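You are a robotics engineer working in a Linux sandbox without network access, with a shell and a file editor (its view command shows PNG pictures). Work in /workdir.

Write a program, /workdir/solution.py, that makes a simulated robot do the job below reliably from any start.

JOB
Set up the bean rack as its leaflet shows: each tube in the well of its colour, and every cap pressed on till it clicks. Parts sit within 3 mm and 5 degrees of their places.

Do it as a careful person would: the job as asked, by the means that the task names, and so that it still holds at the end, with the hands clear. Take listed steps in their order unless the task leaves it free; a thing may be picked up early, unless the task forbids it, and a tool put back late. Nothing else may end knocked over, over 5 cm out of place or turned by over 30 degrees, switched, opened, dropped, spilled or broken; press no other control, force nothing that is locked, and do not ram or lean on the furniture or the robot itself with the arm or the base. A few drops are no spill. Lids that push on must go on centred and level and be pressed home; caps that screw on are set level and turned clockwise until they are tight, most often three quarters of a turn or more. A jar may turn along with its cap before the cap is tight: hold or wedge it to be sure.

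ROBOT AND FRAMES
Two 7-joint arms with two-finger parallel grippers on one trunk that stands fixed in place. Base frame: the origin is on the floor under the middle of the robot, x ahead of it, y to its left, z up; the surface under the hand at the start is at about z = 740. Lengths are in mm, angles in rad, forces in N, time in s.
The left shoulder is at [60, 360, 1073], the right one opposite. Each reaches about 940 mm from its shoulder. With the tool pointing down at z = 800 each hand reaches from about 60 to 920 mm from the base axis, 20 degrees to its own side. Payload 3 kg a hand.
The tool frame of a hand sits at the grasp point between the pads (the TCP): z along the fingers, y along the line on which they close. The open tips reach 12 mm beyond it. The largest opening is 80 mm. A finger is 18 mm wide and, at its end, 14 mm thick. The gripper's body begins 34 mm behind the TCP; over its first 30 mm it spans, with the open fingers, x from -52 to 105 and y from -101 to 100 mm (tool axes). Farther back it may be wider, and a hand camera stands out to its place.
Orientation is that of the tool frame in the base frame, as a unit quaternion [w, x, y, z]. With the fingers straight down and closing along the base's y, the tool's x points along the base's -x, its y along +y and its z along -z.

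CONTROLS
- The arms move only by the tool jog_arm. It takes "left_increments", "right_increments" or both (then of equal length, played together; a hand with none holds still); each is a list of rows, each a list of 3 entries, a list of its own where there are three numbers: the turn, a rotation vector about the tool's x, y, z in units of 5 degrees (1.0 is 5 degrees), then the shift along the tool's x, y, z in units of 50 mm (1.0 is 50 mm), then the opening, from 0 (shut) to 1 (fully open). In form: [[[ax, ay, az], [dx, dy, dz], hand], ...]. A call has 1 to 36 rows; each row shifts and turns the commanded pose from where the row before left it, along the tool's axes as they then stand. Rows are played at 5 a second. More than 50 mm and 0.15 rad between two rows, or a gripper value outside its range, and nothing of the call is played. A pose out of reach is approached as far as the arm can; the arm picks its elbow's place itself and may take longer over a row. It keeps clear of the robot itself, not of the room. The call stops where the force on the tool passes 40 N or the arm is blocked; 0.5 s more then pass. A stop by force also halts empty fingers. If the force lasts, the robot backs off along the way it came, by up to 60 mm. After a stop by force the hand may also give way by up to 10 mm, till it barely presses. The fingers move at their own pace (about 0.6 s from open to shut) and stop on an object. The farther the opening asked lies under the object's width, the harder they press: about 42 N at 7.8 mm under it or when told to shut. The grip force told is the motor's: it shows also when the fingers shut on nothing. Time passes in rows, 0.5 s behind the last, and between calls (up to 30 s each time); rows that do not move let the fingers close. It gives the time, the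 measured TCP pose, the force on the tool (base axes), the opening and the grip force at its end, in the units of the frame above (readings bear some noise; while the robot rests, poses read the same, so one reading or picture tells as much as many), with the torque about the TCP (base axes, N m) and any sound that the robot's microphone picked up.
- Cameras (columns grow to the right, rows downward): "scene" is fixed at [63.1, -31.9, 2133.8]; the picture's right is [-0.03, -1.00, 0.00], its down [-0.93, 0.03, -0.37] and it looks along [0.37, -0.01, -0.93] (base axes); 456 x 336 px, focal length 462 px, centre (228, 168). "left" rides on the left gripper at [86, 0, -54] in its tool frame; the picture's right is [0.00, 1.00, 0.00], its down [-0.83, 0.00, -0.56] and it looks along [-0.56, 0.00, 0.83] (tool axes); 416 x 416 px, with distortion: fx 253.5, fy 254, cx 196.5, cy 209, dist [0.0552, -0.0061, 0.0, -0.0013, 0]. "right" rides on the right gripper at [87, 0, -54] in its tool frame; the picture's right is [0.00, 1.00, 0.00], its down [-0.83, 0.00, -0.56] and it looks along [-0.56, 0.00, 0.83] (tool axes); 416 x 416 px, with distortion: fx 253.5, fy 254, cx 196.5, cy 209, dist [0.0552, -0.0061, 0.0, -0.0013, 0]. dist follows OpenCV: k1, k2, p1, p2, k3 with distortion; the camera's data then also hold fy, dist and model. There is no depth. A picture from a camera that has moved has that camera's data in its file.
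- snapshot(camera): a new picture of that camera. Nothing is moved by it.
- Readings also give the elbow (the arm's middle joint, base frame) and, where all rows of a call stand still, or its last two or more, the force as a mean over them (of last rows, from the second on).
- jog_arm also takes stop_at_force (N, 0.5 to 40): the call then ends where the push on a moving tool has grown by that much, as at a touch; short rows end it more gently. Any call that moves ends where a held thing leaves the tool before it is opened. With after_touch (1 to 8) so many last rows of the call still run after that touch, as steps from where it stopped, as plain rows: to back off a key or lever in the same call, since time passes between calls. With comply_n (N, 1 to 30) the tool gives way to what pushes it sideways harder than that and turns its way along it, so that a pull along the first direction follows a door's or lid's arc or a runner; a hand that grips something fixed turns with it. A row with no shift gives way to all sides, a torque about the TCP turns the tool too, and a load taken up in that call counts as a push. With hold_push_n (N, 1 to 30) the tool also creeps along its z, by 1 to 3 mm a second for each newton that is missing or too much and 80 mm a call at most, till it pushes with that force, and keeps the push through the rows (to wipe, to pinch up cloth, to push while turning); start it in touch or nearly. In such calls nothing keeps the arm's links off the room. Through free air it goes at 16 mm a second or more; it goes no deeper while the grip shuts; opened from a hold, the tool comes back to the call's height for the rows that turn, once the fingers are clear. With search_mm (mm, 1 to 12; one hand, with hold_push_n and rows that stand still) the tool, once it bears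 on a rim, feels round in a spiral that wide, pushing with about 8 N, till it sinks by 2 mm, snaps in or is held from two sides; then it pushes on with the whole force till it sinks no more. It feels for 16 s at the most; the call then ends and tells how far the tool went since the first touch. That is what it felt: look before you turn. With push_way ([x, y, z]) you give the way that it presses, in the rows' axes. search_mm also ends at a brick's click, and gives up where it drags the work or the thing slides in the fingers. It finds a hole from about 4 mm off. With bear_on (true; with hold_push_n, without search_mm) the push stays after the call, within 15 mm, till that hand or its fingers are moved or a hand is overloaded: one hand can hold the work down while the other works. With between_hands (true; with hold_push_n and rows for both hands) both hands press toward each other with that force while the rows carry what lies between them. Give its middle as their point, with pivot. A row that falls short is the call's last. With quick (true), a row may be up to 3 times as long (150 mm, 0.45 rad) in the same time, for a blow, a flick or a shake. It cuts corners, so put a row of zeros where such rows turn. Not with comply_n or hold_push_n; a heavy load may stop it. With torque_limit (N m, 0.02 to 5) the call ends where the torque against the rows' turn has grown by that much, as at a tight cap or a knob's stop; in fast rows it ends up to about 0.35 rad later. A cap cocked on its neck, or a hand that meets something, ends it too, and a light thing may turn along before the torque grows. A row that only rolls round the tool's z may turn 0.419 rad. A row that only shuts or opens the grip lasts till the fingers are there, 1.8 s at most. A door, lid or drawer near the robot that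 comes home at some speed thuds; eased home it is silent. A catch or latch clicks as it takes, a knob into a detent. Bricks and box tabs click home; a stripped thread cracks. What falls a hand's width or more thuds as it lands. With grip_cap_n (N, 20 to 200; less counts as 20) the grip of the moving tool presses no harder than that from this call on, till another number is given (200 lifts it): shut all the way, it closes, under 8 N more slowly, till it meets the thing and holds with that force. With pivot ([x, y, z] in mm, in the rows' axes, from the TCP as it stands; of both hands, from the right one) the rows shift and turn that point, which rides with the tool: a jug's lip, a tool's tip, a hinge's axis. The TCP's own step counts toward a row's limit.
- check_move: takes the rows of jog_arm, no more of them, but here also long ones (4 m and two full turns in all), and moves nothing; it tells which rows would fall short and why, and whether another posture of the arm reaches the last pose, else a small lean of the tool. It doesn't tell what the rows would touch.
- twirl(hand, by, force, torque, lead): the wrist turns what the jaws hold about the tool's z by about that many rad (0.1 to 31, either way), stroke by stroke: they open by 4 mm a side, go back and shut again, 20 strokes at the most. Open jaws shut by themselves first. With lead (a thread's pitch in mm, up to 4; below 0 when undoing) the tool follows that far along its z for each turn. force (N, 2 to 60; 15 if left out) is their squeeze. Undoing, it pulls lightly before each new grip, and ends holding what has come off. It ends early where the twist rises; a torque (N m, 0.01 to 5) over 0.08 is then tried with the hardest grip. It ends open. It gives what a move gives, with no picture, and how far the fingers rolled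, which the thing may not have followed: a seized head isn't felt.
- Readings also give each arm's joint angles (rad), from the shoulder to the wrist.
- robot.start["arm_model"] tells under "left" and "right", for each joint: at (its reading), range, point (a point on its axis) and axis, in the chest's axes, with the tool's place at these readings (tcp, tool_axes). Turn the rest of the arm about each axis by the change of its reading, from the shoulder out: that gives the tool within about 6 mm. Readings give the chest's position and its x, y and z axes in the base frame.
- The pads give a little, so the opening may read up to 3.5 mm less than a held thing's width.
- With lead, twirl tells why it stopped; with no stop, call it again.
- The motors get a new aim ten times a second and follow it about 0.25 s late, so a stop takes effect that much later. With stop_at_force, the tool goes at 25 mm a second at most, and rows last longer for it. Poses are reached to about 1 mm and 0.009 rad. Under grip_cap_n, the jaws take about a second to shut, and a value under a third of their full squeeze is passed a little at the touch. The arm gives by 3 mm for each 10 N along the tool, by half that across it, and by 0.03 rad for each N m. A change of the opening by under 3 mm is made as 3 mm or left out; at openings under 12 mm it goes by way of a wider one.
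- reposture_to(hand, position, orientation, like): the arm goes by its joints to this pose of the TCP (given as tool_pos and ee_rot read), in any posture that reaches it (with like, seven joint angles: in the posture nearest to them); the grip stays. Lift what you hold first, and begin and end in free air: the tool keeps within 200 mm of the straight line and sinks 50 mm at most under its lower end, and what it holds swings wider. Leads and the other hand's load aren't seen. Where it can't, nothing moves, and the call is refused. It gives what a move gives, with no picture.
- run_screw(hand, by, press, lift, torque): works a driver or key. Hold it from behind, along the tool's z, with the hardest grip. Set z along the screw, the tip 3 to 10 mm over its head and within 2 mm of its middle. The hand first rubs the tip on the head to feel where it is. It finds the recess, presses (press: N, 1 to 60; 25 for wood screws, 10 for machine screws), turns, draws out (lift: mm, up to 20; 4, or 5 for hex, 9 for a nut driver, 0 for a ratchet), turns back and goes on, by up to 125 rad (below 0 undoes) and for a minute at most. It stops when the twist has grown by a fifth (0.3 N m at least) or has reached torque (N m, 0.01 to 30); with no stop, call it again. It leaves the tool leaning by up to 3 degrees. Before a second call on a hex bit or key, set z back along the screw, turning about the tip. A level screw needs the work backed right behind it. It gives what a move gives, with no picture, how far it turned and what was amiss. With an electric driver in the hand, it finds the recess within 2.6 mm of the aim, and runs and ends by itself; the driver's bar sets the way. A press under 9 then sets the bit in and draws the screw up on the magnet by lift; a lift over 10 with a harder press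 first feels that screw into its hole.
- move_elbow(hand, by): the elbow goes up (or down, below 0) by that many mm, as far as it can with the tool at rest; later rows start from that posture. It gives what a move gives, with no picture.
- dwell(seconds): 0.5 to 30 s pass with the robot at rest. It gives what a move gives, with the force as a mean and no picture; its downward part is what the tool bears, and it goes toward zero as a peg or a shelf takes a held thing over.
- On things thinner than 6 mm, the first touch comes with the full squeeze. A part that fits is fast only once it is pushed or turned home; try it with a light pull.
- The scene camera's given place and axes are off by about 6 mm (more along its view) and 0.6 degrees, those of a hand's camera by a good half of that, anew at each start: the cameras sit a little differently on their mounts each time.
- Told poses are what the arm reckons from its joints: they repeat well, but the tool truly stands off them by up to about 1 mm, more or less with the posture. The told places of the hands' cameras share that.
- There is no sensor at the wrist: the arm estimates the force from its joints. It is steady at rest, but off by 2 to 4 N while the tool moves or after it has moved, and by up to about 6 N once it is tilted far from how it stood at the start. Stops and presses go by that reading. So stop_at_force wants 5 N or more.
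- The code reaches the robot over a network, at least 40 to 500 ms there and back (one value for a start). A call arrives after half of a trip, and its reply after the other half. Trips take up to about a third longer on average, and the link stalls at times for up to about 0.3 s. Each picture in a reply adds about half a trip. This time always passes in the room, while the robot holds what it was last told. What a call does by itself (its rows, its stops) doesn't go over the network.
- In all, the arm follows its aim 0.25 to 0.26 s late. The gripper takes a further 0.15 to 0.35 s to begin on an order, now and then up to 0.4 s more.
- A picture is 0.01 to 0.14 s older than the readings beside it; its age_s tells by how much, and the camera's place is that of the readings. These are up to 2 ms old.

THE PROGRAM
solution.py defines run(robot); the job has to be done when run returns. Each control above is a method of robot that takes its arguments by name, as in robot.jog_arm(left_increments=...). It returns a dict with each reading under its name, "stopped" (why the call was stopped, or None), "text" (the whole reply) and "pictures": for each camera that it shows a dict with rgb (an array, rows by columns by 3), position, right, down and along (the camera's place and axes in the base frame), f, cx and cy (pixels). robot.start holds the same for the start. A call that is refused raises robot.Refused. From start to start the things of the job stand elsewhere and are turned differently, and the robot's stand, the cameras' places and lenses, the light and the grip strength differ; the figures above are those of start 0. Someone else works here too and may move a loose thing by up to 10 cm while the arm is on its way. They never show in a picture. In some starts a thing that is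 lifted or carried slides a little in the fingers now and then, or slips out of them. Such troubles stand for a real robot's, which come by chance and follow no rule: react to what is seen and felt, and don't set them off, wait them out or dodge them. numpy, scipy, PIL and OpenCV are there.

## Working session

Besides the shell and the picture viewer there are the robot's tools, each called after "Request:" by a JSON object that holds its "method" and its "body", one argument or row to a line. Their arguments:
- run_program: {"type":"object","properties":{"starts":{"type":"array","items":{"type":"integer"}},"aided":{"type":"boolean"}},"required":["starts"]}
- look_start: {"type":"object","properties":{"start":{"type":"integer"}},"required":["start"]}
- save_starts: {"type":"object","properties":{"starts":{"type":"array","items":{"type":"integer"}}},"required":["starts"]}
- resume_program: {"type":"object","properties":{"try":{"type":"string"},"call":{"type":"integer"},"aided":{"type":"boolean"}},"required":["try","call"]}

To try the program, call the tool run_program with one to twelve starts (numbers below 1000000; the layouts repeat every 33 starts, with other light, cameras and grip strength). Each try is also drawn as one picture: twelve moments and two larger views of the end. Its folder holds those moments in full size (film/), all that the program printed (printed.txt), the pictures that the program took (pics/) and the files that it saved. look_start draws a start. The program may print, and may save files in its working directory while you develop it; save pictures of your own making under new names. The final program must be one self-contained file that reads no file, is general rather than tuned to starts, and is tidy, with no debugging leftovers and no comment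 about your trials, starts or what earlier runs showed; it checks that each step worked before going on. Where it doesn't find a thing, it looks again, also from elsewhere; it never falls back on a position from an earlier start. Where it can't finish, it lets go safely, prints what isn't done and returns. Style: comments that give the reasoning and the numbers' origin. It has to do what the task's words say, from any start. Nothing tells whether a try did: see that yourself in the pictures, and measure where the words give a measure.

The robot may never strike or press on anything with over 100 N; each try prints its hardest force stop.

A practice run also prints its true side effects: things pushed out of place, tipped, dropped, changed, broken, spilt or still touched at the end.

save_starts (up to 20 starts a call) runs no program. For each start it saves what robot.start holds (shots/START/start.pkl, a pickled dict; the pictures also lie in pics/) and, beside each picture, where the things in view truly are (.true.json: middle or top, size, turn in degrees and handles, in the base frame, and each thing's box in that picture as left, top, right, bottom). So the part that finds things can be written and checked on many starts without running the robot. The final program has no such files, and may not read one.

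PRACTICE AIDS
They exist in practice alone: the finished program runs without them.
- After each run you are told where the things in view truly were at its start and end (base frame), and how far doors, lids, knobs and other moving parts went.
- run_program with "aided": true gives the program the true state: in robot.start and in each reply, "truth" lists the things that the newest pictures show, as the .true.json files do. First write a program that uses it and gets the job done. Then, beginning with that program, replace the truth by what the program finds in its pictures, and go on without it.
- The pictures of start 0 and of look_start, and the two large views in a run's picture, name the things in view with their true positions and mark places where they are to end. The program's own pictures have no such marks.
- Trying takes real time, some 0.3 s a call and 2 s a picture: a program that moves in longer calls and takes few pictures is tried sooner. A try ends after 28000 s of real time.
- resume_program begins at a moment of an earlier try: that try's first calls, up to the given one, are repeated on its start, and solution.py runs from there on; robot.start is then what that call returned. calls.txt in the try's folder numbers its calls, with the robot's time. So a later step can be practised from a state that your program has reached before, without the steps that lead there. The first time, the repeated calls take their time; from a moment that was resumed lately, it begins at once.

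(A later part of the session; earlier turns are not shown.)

```bash
cd /workdir && wc -l src/*.py && cat build.sh && cat src/g_job.py
```

```text
   123 src/a_head.py
    61 src/a_parts.py
   118 src/b_arms.py
   300 src/c_vision.py
   315 src/d_find.py
   285 src/e_room.py
   341 src/f_plan.py
   601 src/g_job.py
  2144 total
#!/bin/bash
# usage: build.sh [dev files...]
cd /workdir; cat src/*.py "$@" > solution.py; python3 -c "import ast;ast.parse(open('solution.py').read())"


# ---------------------------------------------------------------- the job

# Where the left hand looks from, as (x, y, z, yaw, tilt); the right hand mirrors it. All lie over the tallest things
# and before the leaflet. The second tour is for when something was not found.
TOURS = (((420, 230, 1080, 0, 10), (690, 260, 1040, 0, 10), (680, 280, 1020, -90, 0), (560, 120, 1020, -160, 0),
          (500, 110, 990, -70, 25), (560, 20, 990, 0, 0), (640, 160, 1020, 55, 0)),
         ((330, 80, 1050, -30, 15), (480, 330, 1060, 20, 20), (720, 330, 1050, 30, 15), (730, 60, 990, -60, 20),
          (520, 300, 1040, -120, 20)))

# How far a fit may stray from what is expected, as three shifts and three turns: for a loose part and for one on the
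# rack in base axes, and for one in the fingers in tool axes.
RESTING = (30, 30, 0.7, 0.15 * DEG, 0.15 * DEG, 0.5)
LEANING = (30, 30, 0.7, DEG, DEG, 0.5)
SEATED = (0.8, 0.8, 10, 0.7 * DEG, 0.7 * DEG, 0.5 * DEG)
ASKEW = (6, 6, 10, 15 * DEG, 15 * DEG, 5 * DEG)
GRIPPED = (0.8, 1.5, 0.8, 0.3 * DEG, 0.5 * DEG, 0.3 * DEG)
SLID = (15, 1.5, 15, 0.4 * DEG, 20 * DEG, 0.4 * DEG)

REACHES = (16, 12, 8, 5, 3, 2, 1.5)  # how far to either side edges are sought, round by round
FEW_POINTS = 15  # with fewer of its points in sight, a fit tells nothing

TOUCH = 7.0  # N; the force reading wanders by up to 4 N
STIFFNESS = 3.6  # N/mm; the arm gives by about 3 mm for each 10 N along the tool
MOST_FAILURES = 9  # for one part
MOST_STEPS = 60  # five for each of the twelve parts


class Job:
    def __init__(self, robot):
        self.robot, self.arms, self.room = robot, Arms(robot), Room()
        self.planner = Planner(self.arms, self.room)
        self.mounts, self.calibrated = {hand: np.eye(4) for hand in HANDS}, False
        self.parked_joints = {}

    # ---- moving

    def has_hold(self, hand, width):
        return -5 < self.arms.gap(hand) - width < 3  # the pads give by up to 3.5 mm

    def check_hold(self, hand):
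        part = self.room.held_by(hand)
        if part and not self.has_hold(hand, part.span(part.grip)):
            part.hand = part.T = None
            raise Trouble(f"the {part.name} has left the fingers")

    def carry(self, hand, path):
        try:
            self.arms.travel(hand, path)
        finally:
            self.check_hold(hand)

    def go(self, hand, goal):
        """Goes there by a clear way. Tells whether there was one."""
        part, state = self.room.held_by(hand), self.planner.state(hand)
        opening = self.arms.gap(hand) // 4 * 4 + 8 if part else 80
        route, _ = self.planner.route(hand, state, goal, opening, self.room.solids(), part, part and part.grip)
        if route:
            self.arms.opening[hand] = 0 if part else 80
            self.carry(hand, route)
        return bool(route)

    def park(self, hand):
        """Takes the hand out of the other's way, and back to its usual posture if the elbow has wandered."""
        arms = self.arms
        here = arms.aim[hand]
        if distance(here, PARK[hand]) > 5 and not self.go(hand, PARK[hand]):  # then the joints must find their own way
            self.carry(hand, segment(here, shifted(here, Z * max(0, 1000 - here[2, 3])), 30))
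        usual = self.parked_joints.setdefault(hand, arms.joints(hand))
        if distance(arms.aim[hand], PARK[hand]) > 5 or np.abs(arms.joints(hand) - usual).max() > 0.5:
            arms.reposture(hand, PARK[hand], usual)
            self.check_hold(hand)

    def untwist(self):
        """An upper arm that has turned far, bit by bit or to offer a part, would go on to turn right over."""
        for hand in HANDS:
            if abs(self.arms.joints(hand)[2]) > 1:
                self.park(hand)

    # ---- looking

    def look(self, hand):
        reply = self.arms.note(self.robot.snapshot(camera=hand))
        return View(reply["pictures"][hand], hand, self.arms.pose(hand), self.arms.gap(hand), self.mounts)

    def hide_around(self, view, T, but=()):
        """Takes what is held, and the parts that stand between the camera and the pose T, out of the picture."""
        eye = view.camera[:3, 3]
        for part in self.room.parts:
            if part.hand:
                part.T = self.arms.pose(part.hand) @ part.grip
            if part.T is not None and part not in but and part is not self.room.base and (
                    part.hand or np.linalg.norm(part.T[:3, 3] - eye) < np.linalg.norm(T[:3, 3] - eye) - 10):
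                view.hide(part.skin(part.T))
        return view

    def tour(self, hand, stations):
        self.park(OTHER[hand])
        self.untwist()
        views = []
        for station in stations:
            with suppress(Trouble):  # a picture less does no harm
                if self.go(hand, station):
                    views.append(self.look(hand))
        part = self.room.held_by(hand)
        for view in views if part else ():
            view.hide(part.skin(view.tool @ part.grip))
        return views

    def rack_views(self):
        """Two close pictures of the rack from its side, low enough to show the bands under the caps."""
        base = self.room.base.T
        away = base[:3, 1] * np.sign(base[0, 1])
        stations = [tool_pose(apply(base, (x, 0, 175)) - 45 * away, np.arctan2(away[1], away[0])) for x in (-65, 65)]
        hand = min(HANDS, key=lambda h: (bool(self.room.held_by(h)), distance(self.arms.aim[h], base)))
        return self.tour(hand, stations)

    def survey(self):
        """Finds everything anew."""
        room, views = self.room, []
        for part in [part for part in room.parts if part.hand]:
            with suppress(Trouble):  # it would hide much, and might fall on the way
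                self.leave(part)
        for stations in TOURS:
            for hand in HANDS:
                s = SIDE[hand]
                views += self.tour(hand, [tool_pose((x, s * y, z), s * yaw * DEG, tilt * DEG)
                                          for x, y, z, yaw, tilt in stations])
            self.take_stock(views)
            if room.leaflet is not None and all(part.hand or part.T is not None for part in room.parts):
                break
        if room.board is None or room.base.T is None:
            raise Trouble("the board or the base was not found")

    def take_stock(self, views):
        room, base, bar = self.room, self.room.base, self.room.bar
        last_seen = base.T
        for part in room.standing():
            part.T = part.T if part.seated else None
        if not base.hand:
            base.T = find_base(views, rack_outline if bar.seated else base_outline, last_seen if base.seated else None)
        if base.T is None:
            base.seated = bar.seated
            return
        if base.seated and not bar.seated and distance(base.T, last_seen) > 20:
            base.seated = False
        if base.seated:
            self.check_seats()
        if not self.calibrated:  # roughly, to find the bar by
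            base.T, = calibrate(views, [(base_outline, base.T, FREE)], self.mounts)
        if not (bar.hand or bar.seated) and bar.T is None:
            bar.T = find_bar(views, base.T)
        if not self.calibrated and bar.T is not None:
            base.T, bar.T = calibrate(views, [(base_outline, base.T, FREE), (bar_outline, bar.T, FREE)], self.mounts)
            self.calibrated = True
        board = find_board(views)
        if board is None:
            return
        leaflet = find_leaflet(views, board)
        room.board, room.leaflet = board, room.leaflet if leaflet is None else leaflet
        room.wood = wood_plan(views, TABLE)
        for tube in room.tubes:
            if tube.T is None:
                tube.T = find_tube(views, tube.colour)
        for part in room.standing():
            if not part.seated and part is not base:
                part.settle()
        solids = room.solids()[4:]
        caps = find_caps(views, board, lambda spot: min(s.distance(spot) for s in solids) < 7)
        for cap, T in zip([cap for cap in room.caps if cap.T is None], caps):
            cap.T = T

    def check_seats(self):
        """Sees which parts are in the rack. A seated bar and a cap that has clicked cannot come off by themselves."""
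        room, views = self.room, self.rack_views()
        for part in room.parts[1:]:
            if part.hand or not room.under(part).seated:
                continue
            seat = room.seat_of(part)
            if part.seated and part in room.tubes:
                # Without its band no edge of that colour is found at all.
                band = part.fit(views, seat, SEATED, outline=tube_outline(part.colour, in_rack=True))
                part.seated = band.share > 0.15 or band.points < FEW_POINTS
                part.T = seat if part.seated else None
            elif part.seated and (part is room.bar or part.clicked):
                part.T = seat
            else:
                self.see_on_rack(part, views)

    def see_on_rack(self, part, views):
        """Sees whether the part is at its seat, and whether it is down there or stuck higher or askew."""
        seat, outline = self.room.seat_of(part), part.seated_outline
        if isinstance(part, Tube) and stands_on_its_foil(views, part.colour, seat):
            part.T, part.seated, part.turned = seat @ REVERSED, False, True
            return
        results = [part.fit(views, shifted(seat, Z * rise), SEATED, outline=outline) for rise in (-4, 0, 5, 10)]
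        T = best_pose([result for result in results if result.points > FEW_POINTS], part.seated_share)
        if T is None and part not in self.room.tubes:
            T = best_pose([part.fit(views, shifted(seat, Z * rise), ASKEW) for rise in (4, 12)], 0.75)
        part.seated = T is not None and part.displacement(shifted(T, Z * max(0, seat[2, 3] - T[2, 3])), seat) < 4
        if T is not None and T[2, 3] > seat[2, 3] - 6.5:  # lower down, a bare tube's end passes for a cap
            part.T = T
        else:
            part.T, part.seated = None, False

    def look_again(self, part, view):
        """Fits a loose part in a close picture."""
        if isinstance(part, Tube) and self.room.bar.seated and distance(part.T, self.room.seat_of(part)) < 10:
            return  # the rack hides much of it, but holds it in place
        flat = np.abs(part.T[2, :3]).max() > np.cos(2 * DEG) or isinstance(part, Tube)
        self.hide_around(view, part.T, but=[part])
        # A wide search finds a part that has moved a little, but may take a near edge for a faint one beyond it.
        slack = RESTING if flat else LEANING
        T, share, points = best_match(part.fit([view], part.T, slack, REACHES[first:]) for first in (4, 2, 0))
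        if share < 0.45 or points < FEW_POINTS:
            raise Trouble(f"the {part.name} is not where it was")
        if isinstance(part, Cap) and hollowness([view], T) > 0:
            T = part.fit([view], T @ REVERSED, slack, REACHES[4:]).T
        part.T = T

    def see_grip(self, part, view):
        """Sees how the part sits in the fingers. It counts as slid only if that matches the picture clearly better."""
        def merit(result):  # the share alone would favour poses that show few edges
            return (result.share - 0.3) * result.points

        tool = self.arms.pose(part.hand)
        best = unslid = part.fit([view], tool @ part.grip, GRIPPED, REACHES[4:], tool, outline=part.held_outline)
        for angle, along, across in itertools.product((0, -10, 10, -20, 20), (0, 6, 12, 18, -6), (0, -7, 7)):
            start = tool @ pose((across, 0, along), turn(Y * angle * DEG)) @ part.grip
            slid = part.fit([view], start, SLID, REACHES[3:], tool, outline=part.held_outline)
            clearly_better = merit(slid) > max(merit(best), 1.12 * merit(unslid) + 3)
            if clearly_better and slid.share > part.slid_share and slid.points > 25:
                best = slid
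            if best.share > 0.85 and best.points > 0.85 * unslid.points:
                break
        if best.share > part.held_share:
            part.grip = inverse(tool) @ best.T

    def see_seat(self, part, view):
        """Sees where exactly the part has to go, with the camera that has just seen the part."""
        room = self.room
        if isinstance(part, Cap):
            under, outline, slack = part.tube, part.tube.seated_outline, (4, 4, 1, DEG, DEG, DEG)
        else:
            under, slack = room.base, (4, 4, 1, 0.1 * DEG, 0.1 * DEG, DEG)
            outline = rack_outline if room.bar.seated else base_outline
            for tube in [tube for tube in room.tubes if tube.seated]:
                view.hide(tube.skin(tube.T))
        self.hide_around(view, room.seat_of(part), but=[under, room.bar] if room.bar.seated else [under])
        T, share, points = under.fit([view], under.T, slack, REACHES[3:], outline=outline)
        if points < FEW_POINTS:
            return  # hidden, so the last sight of it has to do; lowering feels whether that was right
        if share < (0.25 if isinstance(part, Cap) else 0.3):  # a dark band in the hand's shadow shows no edges
            raise Trouble(f"the seat of the {part.name} is not where it was")
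        under.T = T

    # ---- handling

    def move_in(self, hand, tool):
        """Moves the fingers in along their own line, feeling for the last 45 mm. Tells whether they got there."""
        arms, near = self.arms, tool @ pose(-Z * 45)
        stop = arms.line(hand, near, 15) or arms.line(hand, tool, 5, stop_at_force=TOUCH)
        return not stop or distance(arms.pose(hand), tool) < 3

    def close_on(self, part, hand, tool):
        """Moves the open fingers in, shuts them, and sees that they have the part. Returns the grip."""
        arms, back = self.arms, self.arms.aim[hand]
        arrived = self.move_in(hand, tool)
        if arrived and part is self.room.base:  # get all of the block that there is
            arms.line(hand, shifted(tool, -Z * 6), 1, stop_at_force=TOUCH)
            arms.line(hand, shifted(arms.aim[hand], Z * 1.0))
        if arrived:
            opening = arms.opening[hand]
            arms.grip(hand, 0)
            if self.has_hold(hand, part.span(inverse(tool) @ part.T)):
                return part.squared(inverse(arms.pose(hand)) @ part.T)
            arms.grip(hand, opening)
        arms.line(hand, back, 15)
        raise Trouble(f"the fingers missed the {part.name}")

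    def approach(self, part, move):
        """Goes to where the move's last stretch begins, and looks. Returns the tool's goal, if the move still holds."""
        hand, relative = move.hand, inverse(part.T) @ move.tool
< truncated lines 298-303 >
...ve.tool) < 12 and angle_between(tool, move.tool) < 8 * DEG and is_clear(
            hand_skin(move.opening), segment(self.arms.aim[hand], tool, 12), self.room.solids(), -1.5)
        return tool if holds else None

    def take(self, part, places):
        self.untwist()
        for _ in range(5):
            move = self.planner.pick(part, places)
            if move is None:
                self.make_room(part)
            elif (tool := self.approach(part, move)) is not None:
                hand = move.hand
                part.grip, part.hand = self.close_on(part, hand, tool), hand
                self.carry(hand, segment(self.arms.aim[hand], shifted(self.arms.aim[hand], Z * 12), 5))
                return
        raise Trouble(f"there is no way to take the {part.name}")

    def neighbours(self, T, within, but):
        """The loose parts round a pose, the nearest first."""
        near = [p for p in self.room.standing() if not p.seated and p is not but and distance(p.T, T) < within]
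        return sorted(near, key=lambda p: distance(p.T, T))

    def put_aside(self, parts, away_from):
        """Moves the first of the parts that can be taken. Tells whether there was one."""
        part = next((p for p in parts if self.planner.pick(p, None, enough=1)), None)
        if part:
            self.take(part, None)
            self.leave(part, away_from)
        return part is not None

    def make_room(self, part):
        """Puts aside one of the loose parts that keep the hand from this one, or else pushes them apart."""
        near = self.neighbours(part.T, 260, part)
        if self.planner.pick(part, None, near, enough=1):
            blocking = list(near)
            for other in sorted(near[::-1], key=lambda p: p.is_round):  # spare the long ones first, then the far ones
                if self.planner.pick(part, None, [p for p in blocking if p is not other], enough=1):
                    blocking.remove(other)
            if self.put_aside(blocking, part.T):
                return
        if self.shove(part):
            return
        for other in near:  # these may be in the way of a push
            close = other.is_round and not is_clear(bare(other.skin(other.T)), [np.eye(4)], part.solids(), 60)
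            if close and (self.put_aside([other], part.T) or self.shove(other)):
                return
        part.failures += 2
        raise Trouble(f"the {part.name} is out of reach")

    def shove(self, part):
        """Pushes a part to where it can be taken. Tells whether there was a way."""
        arms, move = self.arms, self.planner.shove(part)
        tool = move and self.approach(part, move)
        if tool is not None:
            hand, way = move.hand, unit(move.stroke)
            if self.move_in(hand, tool):  # the fingers now stand about 3 mm short of the part
                arms.line(hand, shifted(tool, move.stroke + 3 * way), 5, stop_at_force=part.weight + TOUCH)
                part.T = shifted(part.T, arms.pose(hand)[:3, 3] - tool[:3, 3] - 3 * way)
                arms.line(hand, shifted(arms.aim[hand], -2 * way))
            self.carry(hand, segment(arms.aim[hand], backed(arms.aim[hand]), 15))
            self.look_again(part, self.look(hand))
        return move is not None

    def see_offer(self, part, taker):
        """Sees the part in the giver's fingers with the taker's camera, and which end of a tube comes first."""
        arms, giver, view = self.arms, part.hand, self.look(taker)
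        for box in hand_boxes(arms.gap(giver))[:4]:
            view.hide(apply(arms.pose(giver), corners(box)))
        self.see_grip(part, view)
        if isinstance(part, Tube) and not part.turned and not shows_foil(view, arms.pose(giver) @ part.grip):
            part.grip, part.turned = part.grip @ TUBE_REVERSED, True  # just once, as foil may mirror something dark
        part.T = arms.pose(giver) @ part.grip

    def hand_over(self, part, places):
        """Turns the part the right way up by passing it to the other hand. Tells whether there was a way."""
        arms, giver, taker = self.arms, part.hand, OTHER[part.hand]
        for _ in range(3):
            self.park(taker)
            moves = filter(None, (self.planner.handover(part, places, meeting) for meeting in MEETINGS))
            move = next(moves, None)
            if move is None:
                break
            planned = part.grip
            self.carry(giver, move.route[0])
            self.see_grip(part, self.look(giver))
            if part.displacement(planned, part.grip) > 6:
                continue
            grasp = inverse(arms.aim[giver] @ planned) @ move.tool
            arms.opening[taker] = move.opening
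            self.carry(taker, move.route[1])
            self.see_offer(part, taker)
            if part.displacement(planned, part.grip) < 9:
                part.grip, part.hand = self.close_on(part, taker, part.T @ grasp), taker
                arms.grip(giver, part.width + SPARES[0])
                self.carry(giver, segment(arms.aim[giver], backed(arms.aim[giver]), 20))
                self.check_hold(taker)
                self.park(giver)
                return True
        return False

    def line_up(self, part, places, most_lean=SEATING_LEAN):
        """Carries the part over one of the places, and looks. Returns that place, the opening and the picture."""
        hand = part.hand
        self.park(OTHER[hand])
        for _ in range(3):
            move = self.planner.put(part, places, hand, self.planner.state(hand), part.grip, most_lean)
            if move is None:
                return None
            place = move.tool @ part.grip
            self.carry(hand, move.route)
            self.see_grip(part, view := self.look(hand))
            if part.displacement(place, move.tool @ part.grip) < 8:
                return place, move.opening, view
        raise Trouble(f"the {part.name} keeps sliding in the fingers")

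    def lower(self, part, place, entry):
        """Lowers the part till it stands, feeling for the way in where it catches. Tells whether it got down."""
        arms, hand, tool = self.arms, part.hand, place @ inverse(part.grip)
        start = shifted(tool, Z * (entry + 7))
        self.carry(hand, segment(arms.aim[hand], shifted(start, Z * 13), 15))
        self.carry(hand, segment(arms.aim[hand], start, 4))
        for searches_left in (2, 1, 0):
            bottom = shifted(start, Z * (tool[2, 3] - 6 - start[2, 3]))
            arms.play(hand, [start] + segment(start, bottom, 2), stop_at_force=TOUCH)
            self.check_hold(hand)
            if arms.pose(hand)[2, 3] - tool[2, 3] < (4.5 if entry else 8):
                return True
            if entry and searches_left:  # else just go on: under a heavy load, the force reading can fake a touch
                arms.play(hand, [arms.aim[hand]] * 3, hold_push_n=8, search_mm=4.5, push_way=(-tool[2, :3]).tolist())
            start = arms.aim[hand]
        self.carry(hand, segment(arms.aim[hand], shifted(arms.aim[hand], Z * (entry + 20)), 8))
        return False

    def press(self, hand):
        """Presses down harder and harder till the cap clicks. Only the last step passes the arm's stop at 40 N."""
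        arms = self.arms
        for force in (12, 19, 26, 32, 37, 50):
            deeper = np.clip((force - arms.force(hand)[2]) / STIFFNESS, 0.5, 4)
            if arms.clicked or arms.play(hand, [shifted(arms.aim[hand], -Z * deeper)] * 2):
                break
        arms.play(hand, [shifted(arms.pose(hand), Z * 0.5)])

    def release(self, part, opening):
        arms, hand = self.arms, part.hand
        part.T, part.hand = arms.pose(hand) @ part.grip, None
        arms.grip(hand, opening)
        self.carry(hand, segment(arms.aim[hand], shifted(arms.aim[hand], Z * 75), 15))
        return self.look(hand)

    def leave(self, part, away_from=None):
        """Puts a held part down on a free place."""
        def over_a_place():
            now = self.arms.aim[part.hand] @ part.grip
            return self.line_up(part, self.planner.spare_places(part, now[:3, :3], away_from), MOST_LEAN)

        found = over_a_place()
        if found is None:  # the wrist may be wound up
            self.park(part.hand)
            found = over_a_place()
        if not (found and self.lower(part, found[0], 0)):
            raise Trouble(f"there is no place to leave the {part.name}")
        place, opening, _ = found
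        view = self.release(part, opening)
        part.T = pose(place[:3, 3], part.resting(place[:3, :3]))
        part.T = shifted(part.T, Z * (part.skin(place)[:, 2].min() - part.skin(part.T)[:, 2].min()))
        self.look_again(part, view)

    def set_base(self):
        """Sets the base flat on the table before the board."""
        base = self.room.base
        if not base.hand:
            self.take(base, self.planner.sites())
        found = self.line_up(base, self.planner.sites(), MOST_LEAN)
        if not (found and self.lower(base, found[0], 0)):
            raise Trouble("the base could not be set down")
        view = self.release(base, found[1])
        base.T, base.seated = found[0], True
        self.look_again(base, view)

    def look_past_bar(self, hand):
        """A picture of the base from one side, as the bar in the fingers hides it."""
        over = self.arms.aim[hand]
        aside = 95 * over[:3, 1] * np.sign(over[0, 1])
        if not (self.go(hand, shifted(over, aside)) or self.go(hand, shifted(over, -aside))):
            raise Trouble("there is no view of the base")
        view = self.look(hand)
        self.go(hand, over)
        return view

    def install(self, part):
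        """Brings the bar, a tube or a cap to its seat."""
        room = self.room

        def places():
            return [(0, room.seat_of(part) @ spin) for spin in part.spins()]

        if not part.hand:
            self.take(part, places())
        for _ in range(4):
            found = self.line_up(part, places())
            if found is None:
                if part.is_round and self.hand_over(part, places()):
                    continue
                part.failures += 1
                self.leave(part)  # where it has room, it can be taken in a better way
                if part.failures > 2:  # or else something stands too near the rack
                    self.put_aside(self.neighbours(room.seat_of(part), 160, part), room.base.T)
                return
            (place, opening, view), hand = found, part.hand
            spin = inverse(room.seat_of(part)) @ place
            self.see_seat(part, self.look_past_bar(hand) if part is room.bar else view)
            self.arms.clicked = False
            if self.lower(part, room.seat_of(part) @ spin, part.entry):
                if isinstance(part, Cap):
                    self.press(hand)
                view = self.release(part, opening)
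                self.see_on_rack(part, [self.hide_around(view, part.T, but=[part, room.bar, room.under(part)])])
                if isinstance(part, Cap) and self.arms.clicked:  # that tells more than a picture can
                    part.T, part.seated, part.clicked = room.seat_of(part), True, True
                if not part.seated:
                    raise Trouble(f"the {part.name} does not seem to sit right")
                return
        self.leave(part)
        raise Trouble(f"the {part.name} does not go in")

    def press_again(self, cap):
        """Presses a cap that has not clicked with the shut fingertips."""
        arms = self.arms
        hand = min(HANDS, key=lambda h: distance(arms.aim[h], cap.T))
        self.park(OTHER[hand])
        tips = tool_pose(apply(cap.T, Z * (CAP_HALF + 12)), -SIDE[hand] * 60 * DEG)
        if not self.go(hand, shifted(tips, Z * 30)):
            raise Trouble(f"the {cap.name} is out of reach")
        arms.grip(hand, 0)
        arms.clicked = False
        arms.line(hand, shifted(tips, -Z * 6), 3, stop_at_force=TOUCH)
        self.press(hand)
        self.carry(hand, segment(arms.aim[hand], shifted(tips, Z * 60), 15))
        cap.clicked = arms.clicked
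        if not cap.clicked:
            cap.failures += MOST_FAILURES

    # ---- the order of things

    def undone(self):
        return [p for p in self.room.parts if not p.seated or isinstance(p, Cap) and not p.clicked]

    def next_part(self):
        """The leaflet's next part that has something to sit on. One that has failed too often waits for the others."""
        room = self.room
        ready = [part for part in self.undone()
                 if part.failures < 1.5 * MOST_FAILURES and (part is room.base or room.under(part).seated)]
        return min(ready, key=lambda part: part.failures >= MOST_FAILURES, default=None)

    def step(self, part):
        for held in [p for p in self.room.parts if p.hand and p is not part]:
            self.leave(held)
        if part.T is None and not part.hand:
            part.failures += 2
            raise Trouble(f"the {part.name} was not found")
        if part is self.room.base:
            self.set_base()
        elif part.seated:
            self.press_again(part)
        else:
            self.install(part)

    def do(self):
        unsure, part = True, self.room.base
        for _ in range(MOST_STEPS):
            try:
                if unsure:
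                    self.survey()
                unsure, part = False, self.next_part()
                if part is None and self.room.base.seated and self.room.base.T is not None:
                    self.check_seats()
                    unsure = self.next_part() is not None
                if part is None and not unsure:
                    break
                if part:
                    self.step(part)
            except Exception as trouble:  # whatever it was, the way on begins with a new look at everything
                print("Looking again, as", trouble)
                unsure = True
                if part:
                    part.failures += 1

    def let_go(self, part):
        """Leaves a part on a free place or, failing that, lowers it gently onto whatever lies below."""
        with suppress(Exception):
            self.leave(part)
        if part.hand:
            here = self.arms.aim[part.hand]
            self.arms.line(part.hand, shifted(here, Z * (TABLE - here[2, 3])), 5, stop_at_force=TOUCH)
            self.release(part, part.span(part.grip) + SPARES[0])

    def finish(self):
        for hand in HANDS:
            try:
                if part := self.room.held_by(hand):
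                    self.let_go(part)
                self.park(hand)
            except (Trouble, self.robot.Refused) as trouble:
                print(f"The {hand} hand is not parked:", trouble)
        undone = [part.name for part in self.undone()]
        print("Not done: " + ", ".join(undone) if undone else "The rack is set up, and all five caps have clicked.")


def run(robot):
    job = Job(robot)
    job.do()
    job.finish()
```

```bash
cd /workdir && cat src/a_head.py && cat src/f_plan.py
```

```text
"""Sets up the bean rack in the leaflet's order: base, guide bar, tubes, caps.

The hand cameras first survey the table. Each part is then looked at closely before it is taken, in the fingers, and
in the rack. Tubes that lie and caps that are upside down are turned by passing them from hand to hand. Whenever a
check fails, everything is found anew and the work goes on from what is really there.

Lengths are in mm, forces in N, angles in rad. Poses are 4 x 4 matrices in the robot's base frame.
"""
import itertools
from collections import namedtuple
from contextlib import contextmanager, suppress
from functools import lru_cache

import cv2
import numpy as np
from scipy.ndimage import gaussian_filter1d, maximum_filter
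from scipy.spatial.transform import Rotation

HANDS = ("left", "right")
SIDE = {"left": 1, "right": -1}
OTHER = {"left": "right", "right": "left"}
X, Y, Z = np.eye(3)
DOWN = np.diag([-1.0, 1.0, -1.0])  # fingers down, camera on the robot's side
DEG = np.pi / 180


class Trouble(Exception):
    """A step did not work out."""


# ---------------------------------------------------------------- geometry

def unit(v):
    return v / (np.linalg.norm(v, axis=-1, keepdims=True) + 1e-12)


def turn(rotvec):
    return cv2.Rodrigues(np.asarray(rotvec, float))[0]


def rotvec(R):
    return Rotation.from_matrix(R).as_rotvec()


def pose(position=(0, 0, 0), R=np.eye(3)):
    T = np.eye(4)
    T[:3, :3], T[:3, 3] = R, position
    return T


def nudge(step):
    """The pose of a six-vector: a shift, then a rotation vector."""
    return pose(step[:3], turn(step[3:]))


def inverse(T):
    return pose(-T[:3, :3].T @ T[:3, 3], T[:3, :3].T)


def apply(T, points):
    return np.asarray(points, float) @ T[:3, :3].T + T[:3, 3]


def shifted(T, by):
    return pose(T[:3, 3] + by, T[:3, :3])


def distance(A, B):
    return np.linalg.norm(A[:3, 3] - B[:3, 3])


def angle_between(A, B):
    return np.linalg.norm(rotvec(A[:3, :3].T @ B[:3, :3]))


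def swing(a, b):
    """The rotation vector of the shortest turn from direction a to direction b."""
    axis = np.cross(a, b)
    return unit(axis) * np.arctan2(np.linalg.norm(axis), a @ b)


def axes(z, x):
    """A rotation with this z axis and its x axis as near to x as can be."""
    z = unit(np.asarray(z, float))
    x = unit(x - z * (z @ x))
    return np.column_stack([x, np.cross(z, x), z])


def heading(yaw):
    return np.array([np.cos(yaw), np.sin(yaw), 0.0])


def tool_pose(position, yaw=0.0, tilt=0.0):
    """Fingers down, turned about the vertical, then tilted about their closing line (above 0: camera up)."""
    return pose(position, turn(Z * yaw) @ DOWN @ turn(Y * tilt))


def lean_and_yaw(T):
    lean = swing(-Z, T[:3, 2])
    x = turn(-lean) @ T[:3, 0]
    return lean, np.arctan2(-x[1], -x[0])


def lean_of(tool):
    return np.arccos(np.clip(-tool[2, 2], -1, 1))


def wrapped(angle):
    return (angle + np.pi) % (2 * np.pi) - np.pi


def segment(A, B, step, long_way=False):
    """Poses from A (left out) to B, a row apart. The wrist may roll the long way round."""
    (lean_a, yaw_a), (lean_b, yaw_b) = lean_and_yaw(A), lean_and_yaw(B)
    roll = wrapped(yaw_b - yaw_a)
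    if long_way:
        roll -= np.sign(roll) * 2 * np.pi
    way = B[:3, 3] - A[:3, 3]
    angle = abs(roll) + np.linalg.norm(lean_b - lean_a)
    count = int(np.ceil(max(1, np.linalg.norm(way) / step, angle / 0.14)))  # a row may turn 0.15 rad
    return [pose(A[:3, 3] + way * t, turn(lean_a + (lean_b - lean_a) * t) @ turn(Z * (yaw_a + roll * t)) @ DOWN)
            for t in np.arange(1, count + 1) / count]



# ---------------------------------------------------------------- planning
# Costs only rank choices. A unit is about what 25 degrees of lean, a tight opening or 12 s more of travel are worth.

HOVER = 90.0     # from this far back, the point between the pads' way lies in the middle of the picture
TRAVEL = 10.0    # clearance on the way: the arm cuts corners a little
SPARES = np.array([12, 7])  # how much wider than a part the fingers open, if there is room and if there is not
SEATING_LEAN, MOST_LEAN = 32 * DEG, 52 * DEG  # of the hand: at the rack, where it has to feel well, and anywhere
BALL = np.array([[0, 0, 0, 75.0]])  # encloses the arm round its elbow, forearm and wrist joints
# Here the upper arm stands upright, so the joints can go back to their usual angles with the elbow at rest.
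PARK = {hand: tool_pose((605, 330 * SIDE[hand], 1170), -60 * DEG * SIDE[hand]) for hand in HANDS}
MEETINGS = [(490, 0, z) for z in (880, 930, 980)]  # where a part changes hands: low, in case it falls
RACK = np.array([(-143, -46, -BASE_HEIGHT), (143, 46, 90)])  # the room that it takes up, whichever way it faces

State = namedtuple("State", "tool joints")
Move = namedtuple("Move", "cost hand tool opening route end stroke", defaults=[None])  # the route ends short of `tool`


def backed(tool):
    return tool @ pose(-Z * HOVER)


def bare(points):
    """A skin without thickness."""
    return np.c_[points, np.zeros(len(points))]


def awkwardness(hand, tool):
    """A cheap guess of how badly the pose suits the arm, whose last joint is midway with the camera 45 degrees out."""
    _, yaw = lean_and_yaw(tool)
    natural = np.arctan2(tool[1, 3] - 360 * SIDE[hand], tool[0, 3] - 60) - 45 * DEG * SIDE[hand]
    return (wrapped(yaw - natural) / (130 * DEG)) ** 2 + max(0, -SIDE[hand] * tool[1, 3] / 100)


def has_room(hand, tool):
    """Whether the pose is far enough from the other arm, which is parked."""
    return SIDE[hand] * tool[1, 3] > -170


def crowding(room):
    return 2 * ramp(room, 8, 0) ** 2


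def cheapest(options, work_out, enough=4):
    """The best result of work_out(*option) over options that begin with a lower bound of its cost."""
    results = []
    for option in sorted(options, key=lambda option: option[0]):
        if len(results) == enough or any(result.cost <= option[0] for result in results):
            break
        results += filter(None, [work_out(*option)])
    return min(results, key=lambda result: result.cost, default=None)


def second_holds(part, grip):
    """(cost, pose in the holding tool's frame) of the ways for the other hand to take a part by its upper end."""
    holder = [Solid(np.eye(4), box) for box in hand_boxes(part.width)]
    for cost, grasp in part.grasps():
        if grasp[2, 2] < -np.cos(13 * DEG):
            hold = grip @ grasp
            room = clearance(hand_skin(part.width + SPARES[0]), segment(backed(hold), hold, 30), holder)
            if room > 1:
                yield cost + crowding(room), hold


def poses_behind(part, way):
    """(cost, tool pose) of the shut fingers just short of the part, to push it this way."""
    skin, body, solids = hand_skin(0)[:, :3], part.skin(part.T), part.solids()
    tips, low, top = skin[skin[:, 2] > -20], body[:, 2].min(), body[:, 2].max()
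    steps = ((part.T[:3, 3] - body) @ way).max() + np.arange(45, -20, -1.5)
    for quarter, lean, aside in itertools.product(range(4), (0, -20, 20, -35, 35, -50, 50), (0, -25, 25)):
        R = turn((np.cross(Z, way) * lean + way * aside) * DEG) @ turn(Z * quarter * np.pi / 2) @ axes(-Z, way)
        lowest = (tips @ R.T)[:, 2].min()
        for height in np.arange(low + 3, min(top - 6, low + 24), 4):  # a low push does not tip the part
            tool = pose((*part.T[:2, 3], height - lowest), R)
            points = apply(tool, tips) - steps[:, None, None] * way
            touching = np.min([solid.distance(points).min(1) for solid in solids], 0) < 0.5
            if touching.any():
                cost = (lean / 25) ** 2 + (aside / 15) ** 2 + (height - low) / 10 + quarter % 2
                yield cost, shifted(tool, -way * (steps[touching][0] + 1.5))


@contextmanager
def imagined(part, by):
    """Lets the part count as shifted for a while."""
    true, part.T = part.T, shifted(part.T, by)
    try:
        yield
    finally:
        part.T = true


class Planner:
    """Chooses grasps and ways that keep clear of the room and within the arms' reach. The idle arm is parked."""

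    def __init__(self, arms, room):
        self.arms, self.room = arms, room

    def state(self, hand):
        return State(self.arms.aim[hand], self.arms.joints(hand))

    def follow(self, hand, state, path, solids):
        """The state at the path's end, if the arm can follow it and keeps clear itself."""
        chain = self.arms.chain[hand]
        track = chain.follow(state.joints, path)
        if track is None:
            return None

        def room(track):
            joints = [chain.forward(q)[1] for q in track]
            return clearance(BALL, [pose(p) for j in joints for p in (j[3], (j[3] + j[5]) / 2, j[5], j[6])], solids)

        least = room(track[::-3])  # an arm that is too near already may still move away
        return State(path[-1], track[-1]) if least > 0 or least > room([state.joints]) - 3 else None

    def strain(self, hand, state):
        """A cost for joints near their ends and for a nearly straight elbow."""
        low, high = self.arms.chain[hand].range.T
        return (ramp(np.minimum(state.joints - low, high - state.joints), 0.4, 0.1).sum()
                + 2 * ramp(state.joints[3], 1.0, 0.65))

    def route(self, hand, state, goal, opening, solids, load=None, grip=None):
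        """The lowest clear way: straight, or up, across and down. Returns its rows and the state at its end."""
        skin, step, start = hand_skin(opening), 40, state.tool
        if load:
            skin, step = np.vstack([skin, bare(load.skin(grip))]), load.step
        if not is_clear(skin, [goal], solids):
            return None, None
        top = max(start[2, 3], goal[2, 3])
        levels = [[shifted(T, Z * (top + rise - T[2, 3])) for T in (start, goal)] for rise in range(0, 260, 20)]
        for long_way in (False, True):
            if self.arms.chain[hand].follow(state.joints, segment(start, goal, 80, long_way)) is None:
                continue
            for a, b in [(start, goal)] + levels:
                if (is_clear(skin, [a, b], solids, TRAVEL)
                        and is_clear(skin, segment(a, b, 20, long_way), solids, TRAVEL)):
                    # A row at rest in each corner lets the arm catch up.
                    path = segment(start, a, step) + [a] + segment(a, b, step, long_way) + [b] + segment(b, goal, step)
                    end = self.follow(hand, state, path, solids)
                    if end and is_clear(skin, segment(b, goal, 15), solids):
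                        return path, end
                    break
        return None, None

    def reach(self, cost, hand, state, tool, hover, openings, solids, load=None, grip=None):
        """The move that brings the fingers straight from `hover` to `tool`, with the first opening that fits."""
        for extra, opening in enumerate(openings):
            skin = hand_skin(opening)
            if not (is_clear(skin, [tool], solids) and is_clear(skin, segment(hover, tool, 12), solids)):
                continue
            route, end = self.route(hand, state, hover, opening, solids, load, grip)
            end = end and self.follow(hand, end, segment(hover, tool, 45), solids)
            if end is None:
                return None
            # The table, the board and the part itself are bound to be near, and are known well.
            others = [s for s in solids[2:] if s.distance(tool[:3, 3]) > 8]
            cost += extra + crowding(clearance(skin, segment(hover, tool, 30), others))
            return Move(cost + self.strain(hand, end) + len(route) / 60, hand, tool, opening, route, end)
        return None

    def put(self, part, places, hand, state, grip, most_lean=SEATING_LEAN):
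        """How to bring a held part to one of the places, each a (cost, pose)."""
        solids, options = self.room.solids(without=[part]), []
        for cost, place in places:
            tool = place @ inverse(grip)
            if lean_of(tool) < most_lean:
                options.append((cost + (lean_of(tool) / (25 * DEG)) ** 2 + awkwardness(hand, tool), tool))

        def work_out(cost, tool):
            over = shifted(tool, Z * part.hover)
            return self.reach(cost, hand, state, tool, over, part.span(grip) + SPARES, solids, part, grip)

        return cheapest(options, work_out, enough=3)

    def grasp_options(self, part, solids, spare=SPARES[1]):
        """(cost, tool pose) of the grasps that have room, the cheapest first within each width."""
        by_span = {}
        for cost, grasp in part.grasps():
            tool = part.T @ grasp
            if -tool[2, 2] > np.cos(MOST_LEAN):
                by_span.setdefault(part.span(grasp), []).append((cost + (lean_of(tool) / (25 * DEG)) ** 2, tool))
        for span, options in by_span.items():
            yield from fitting(hand_skin(span + spare), options, solids)

    def pick(self, part, places, without=(), enough=12):
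        """How to take a part, if possible so that the same hand can bring it to one of the places."""
        solids, options = self.room.solids(without), []
        for (cost, tool), hand in itertools.product(self.grasp_options(part, solids), HANDS):
            # Whether the part can be put straight in its place shows in its slant; else it has to change hands.
            askew = tool[:3, 2] @ part.T[:3, 2] > -np.cos(SEATING_LEAN)
            if has_room(hand, tool):
                options.append((cost + 6 * askew + awkwardness(hand, tool), hand, tool, askew))

        def work_out(cost, hand, tool, askew):
            grip = inverse(tool) @ part.T
            move = self.reach(cost, hand, self.state(hand), tool, backed(tool), part.span(grip) + SPARES, solids)
            if move is None:
                return None
            skin = apply(tool, hand_skin(move.opening)[:, :3])
            extra = 5 * self.room.clutter(skin[np.argsort(skin[:, 2])[:200]])
            if places and (askew or not self.put(part, places, hand, move.end, grip)):
                # If it cannot be handed over either, it can at least be left at a better place.
                extra += 6 * (not askew) + 15 * (not part.is_round or next(second_holds(part, grip), None) is None)
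            return move._replace(cost=move.cost + extra)

        return cheapest(options, work_out, enough)

    def shove(self, part):
        """How to push a part with the shut fingers to where it can be taken: one stroke, or the first of two."""
        room, ways = self.room, [heading(yaw) for yaw in part.shoving_yaws()]
        others, skin = room.solids(without=[part]), hand_skin(0)
        behind = lru_cache(maxsize=None)(lambda k: list(poses_behind(part, ways[k])))

        def offset(plan):
            return sum((ways[k] * length for k, length in plan), np.zeros(3))

        def longer(plan):
            """The plans with one more stroke that the part has room for. What it touches does not count for 10 mm."""
            body = bare(part.skin(shifted(part.T, offset(plan) + 4 * Z)))
            for k, way in enumerate(ways):
                for length in (25, 45, 70, 110, 160, 220):
                    farthest = part.T[:3, 3] + offset(plan) + way * (length + 40)  # it may roll on a little
                    if (abs(way @ offset(plan)) > 1 or not room.is_safe(farthest)
                            or not is_clear(body, segment(pose(way * 10), pose(way * length), 5), others, -2)):
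                        break
                    yield plan + ((k, length),)

        @lru_cache(maxsize=None)
        def last_move(plan):
            before, stroke = offset(plan[:-1]), offset(plan[-1:])
            ends = [(cost, shifted(tool, before + stroke)) for cost, tool in behind(plan[-1][0])]
            with imagined(part, before):
                solids = room.solids()

            def move_to(cost, hand, end):
                tool = shifted(end, -stroke)
                path = segment(tool, end, 10) + segment(end, backed(end), 15)
                move = is_clear(skin, path, others) and self.reach(
                    cost, hand, self.state(hand), tool, backed(tool), [0], solids)
                return move._replace(stroke=stroke) if move and self.follow(hand, move.end, path, others) else None

            options = [(cost + awkwardness(hand, end), hand, end) for cost, end in fitting(skin, ends, others)
                       for hand in HANDS if has_room(hand, end) and has_room(hand, shifted(end, -stroke))]
            return cheapest(options, move_to, enough=2)

        def work_out(cost, plan):
            with imagined(part, offset(plan)):
                pick = self.pick(part, None, enough=1)
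            return last_move(plan[:1])._replace(cost=cost + pick.cost) if pick and last_move(plan) else None

        def best_of(plans):
            return cheapest([(np.linalg.norm(offset(plan)) / 60, plan) for plan in plans], work_out)

        singles = list(longer(()))
        doubles = (double for single in singles if last_move(single) for double in longer(single))
        return best_of(singles) or best_of(doubles)

    def handover(self, part, places, meeting):
        """The giver's route to the meeting, and the taker's move to hold the part from its upper end."""
        giver, taker, solids = part.hand, OTHER[part.hand], self.room.solids()
        giver_boxes, holds = hand_boxes(part.width), list(second_holds(part, part.grip))
        offers = [tool_pose(meeting, -SIDE[giver] * (90 + swivel) * DEG, -lean * DEG) @ pose(R=turn(Z * roll * DEG))
                  for swivel in (0, -20, 20) for lean in range(15, 106, 15) for roll in range(0, 360, 30)]
        options = []
        for (k, offer), (cost, hold) in itertools.product(enumerate(offers), holds):
            tool = offer @ hold
            if SIDE[taker] * tool[1, 2] < 0 and tool[2, 2] < 0.3:  # the taker comes from its own side
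                for hand, T in ((giver, offer), (taker, tool)):  # each had best point down, or a little forward
                    cost += (lean_of(T) / (60 * DEG)) ** 2 + 2 * T[0, 2] ** 2 - T[0, 2] + awkwardness(hand, T)
                options.append((cost, k, tool))

        @lru_cache(maxsize=None)
        def offering(k):
            opening = part.width + SPARES[0]
            route, end = self.route(giver, self.state(giver), offers[k], opening, solids, part, part.grip)
            back = segment(offers[k], backed(offers[k]), 30)
            if end and is_clear(hand_skin(opening), back, solids, TRAVEL) and self.follow(giver, end, back, solids):
                return route, self.strain(giver, end)
            return None, 0

        def work_out(cost, k, tool):
            route, strain = offering(k)
            around = solids + [Solid(offers[k], box) for box in giver_boxes] + part.solids(offers[k] @ part.grip)
            move = route and self.reach(
                cost + strain, taker, self.state(taker), tool, backed(tool), part.width + SPARES, around)
            if move and self.put(part, places, taker, move.end, inverse(tool) @ offers[k] @ part.grip):
                return move._replace(route=(route, move.route))
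            return None

        return cheapest(sorted(options, key=lambda option: option[0])[:300], work_out, enough=3)

    def sites(self):
        """Places for the base on the table before the board, where both hands reach all wells with ease.

        The finished rack must leave room to take the other parts.
        """
        room = self.room
        solids, needs = room.solids(without=[room.base]), []
        for part in room.standing():
            if part is not room.base and apply(inverse(room.board), part.T[:3, 3])[1] < -80:
                count = 24 if abs(part.T[2, 2]) > 0.7 else 4  # a part that stands can be taken from all round
                best = itertools.islice(self.grasp_options(part, solids, SPARES[0]), count)
                needs.append([apply(tool, hand_skin(part.width + SPARES[0])[::3, :3]) for _, tool in best])
        sites = []
        for x, y in itertools.product(range(-250, 251, 25), (-335, -320, -305, -290)):
            T = room.board @ pose((x, y, TABLE + BASE_HEIGHT - BOARD))
            rack, upper = Solid(T, RACK), Solid(T, RACK * (1, 0.5, 1))
            if abs(T[1, 3]) < 170 and is_clear(bare(rack.skin(12)), [np.eye(4)], solids[1:], 5):
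                cost = (T[1, 3] / 100) ** 2 + ((y + 305) / 40) ** 2 + 20 * room.clutter(rack.skin(20))
                for skins in filter(None, needs):
                    cost += 6 * ramp(upper.distance(np.array(skins)).min(1).max(), 25, 0) ** 2
                sites.append((cost, T))
        sites.sort(key=lambda site: site[0])
        return [(cost, T @ spin) for cost, T in sites[:4] for spin in HALF_TURNS]

    def spare_places(self, part, R, away_from=None):
        """Roomy places on the table or the board to leave a part, turned as near to the rotation R as it can be."""
        room = self.room
        solids, places = room.solids(without=[part]), []
        if part is not room.base and not room.base.seated:  # keep the rack's site free
            solids += [Solid(T, RACK) for _, T in self.sites()[:1]]
        flat = part.resting(R)
        slant = rotvec(R @ flat.T)
        # A cap falls flat by itself from up to 63 degrees, which spares the hand from leaning so far.
        tilts = [0] + [a for a in (18, 36, 50) if isinstance(part, Cap) and a * DEG < np.linalg.norm(slant) + 0.1]
        for x, y in itertools.product(range(-300, 301, 50), (-300, -255, -210, -60, 0, 60)):
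            spot = apply(room.board, (x, y, 0 if abs(y) < BOARD_HALF[1] else TABLE - BOARD))
            # The hand's body needs 110 mm round it, and both arms work best 560 mm before their shoulders.
            crowd = ramp(min(s.distance(spot + 35 * Z) for s in solids[2:] if s.high[2] > BOARD + 12), 130, 30)
            cost = 6 * crowd + (spot[0] - 600) ** 2 / 200 ** 2 + (abs(spot[1]) - 170) ** 2 / 120 ** 2
            if away_from is not None:
                cost += 40 * ramp(np.linalg.norm(spot[:2] - away_from[:2, 3]), 190, 130)
            for yaw, tilt in itertools.product((0, 90, 180, 270), tilts):
                T = pose(spot, turn(Z * yaw * DEG) @ turn(unit(slant) * tilt * DEG) @ flat)
                skin = part.skin(T)
                rise = Z * (spot[2] - skin[:, 2].min())
                outside = np.abs(apply(inverse(room.board), skin)[:, :2]) > np.subtract(BOARD_HALF, 12)
                overhangs = spot[2] > TABLE + 8 and outside.any()
                if not overhangs and is_clear(bare(skin), [pose(rise + 17 * Z)], solids, 15):
                    places.append((cost + tilt / 12 + 20 * room.clutter(skin), shifted(T, rise)))
        return places
```

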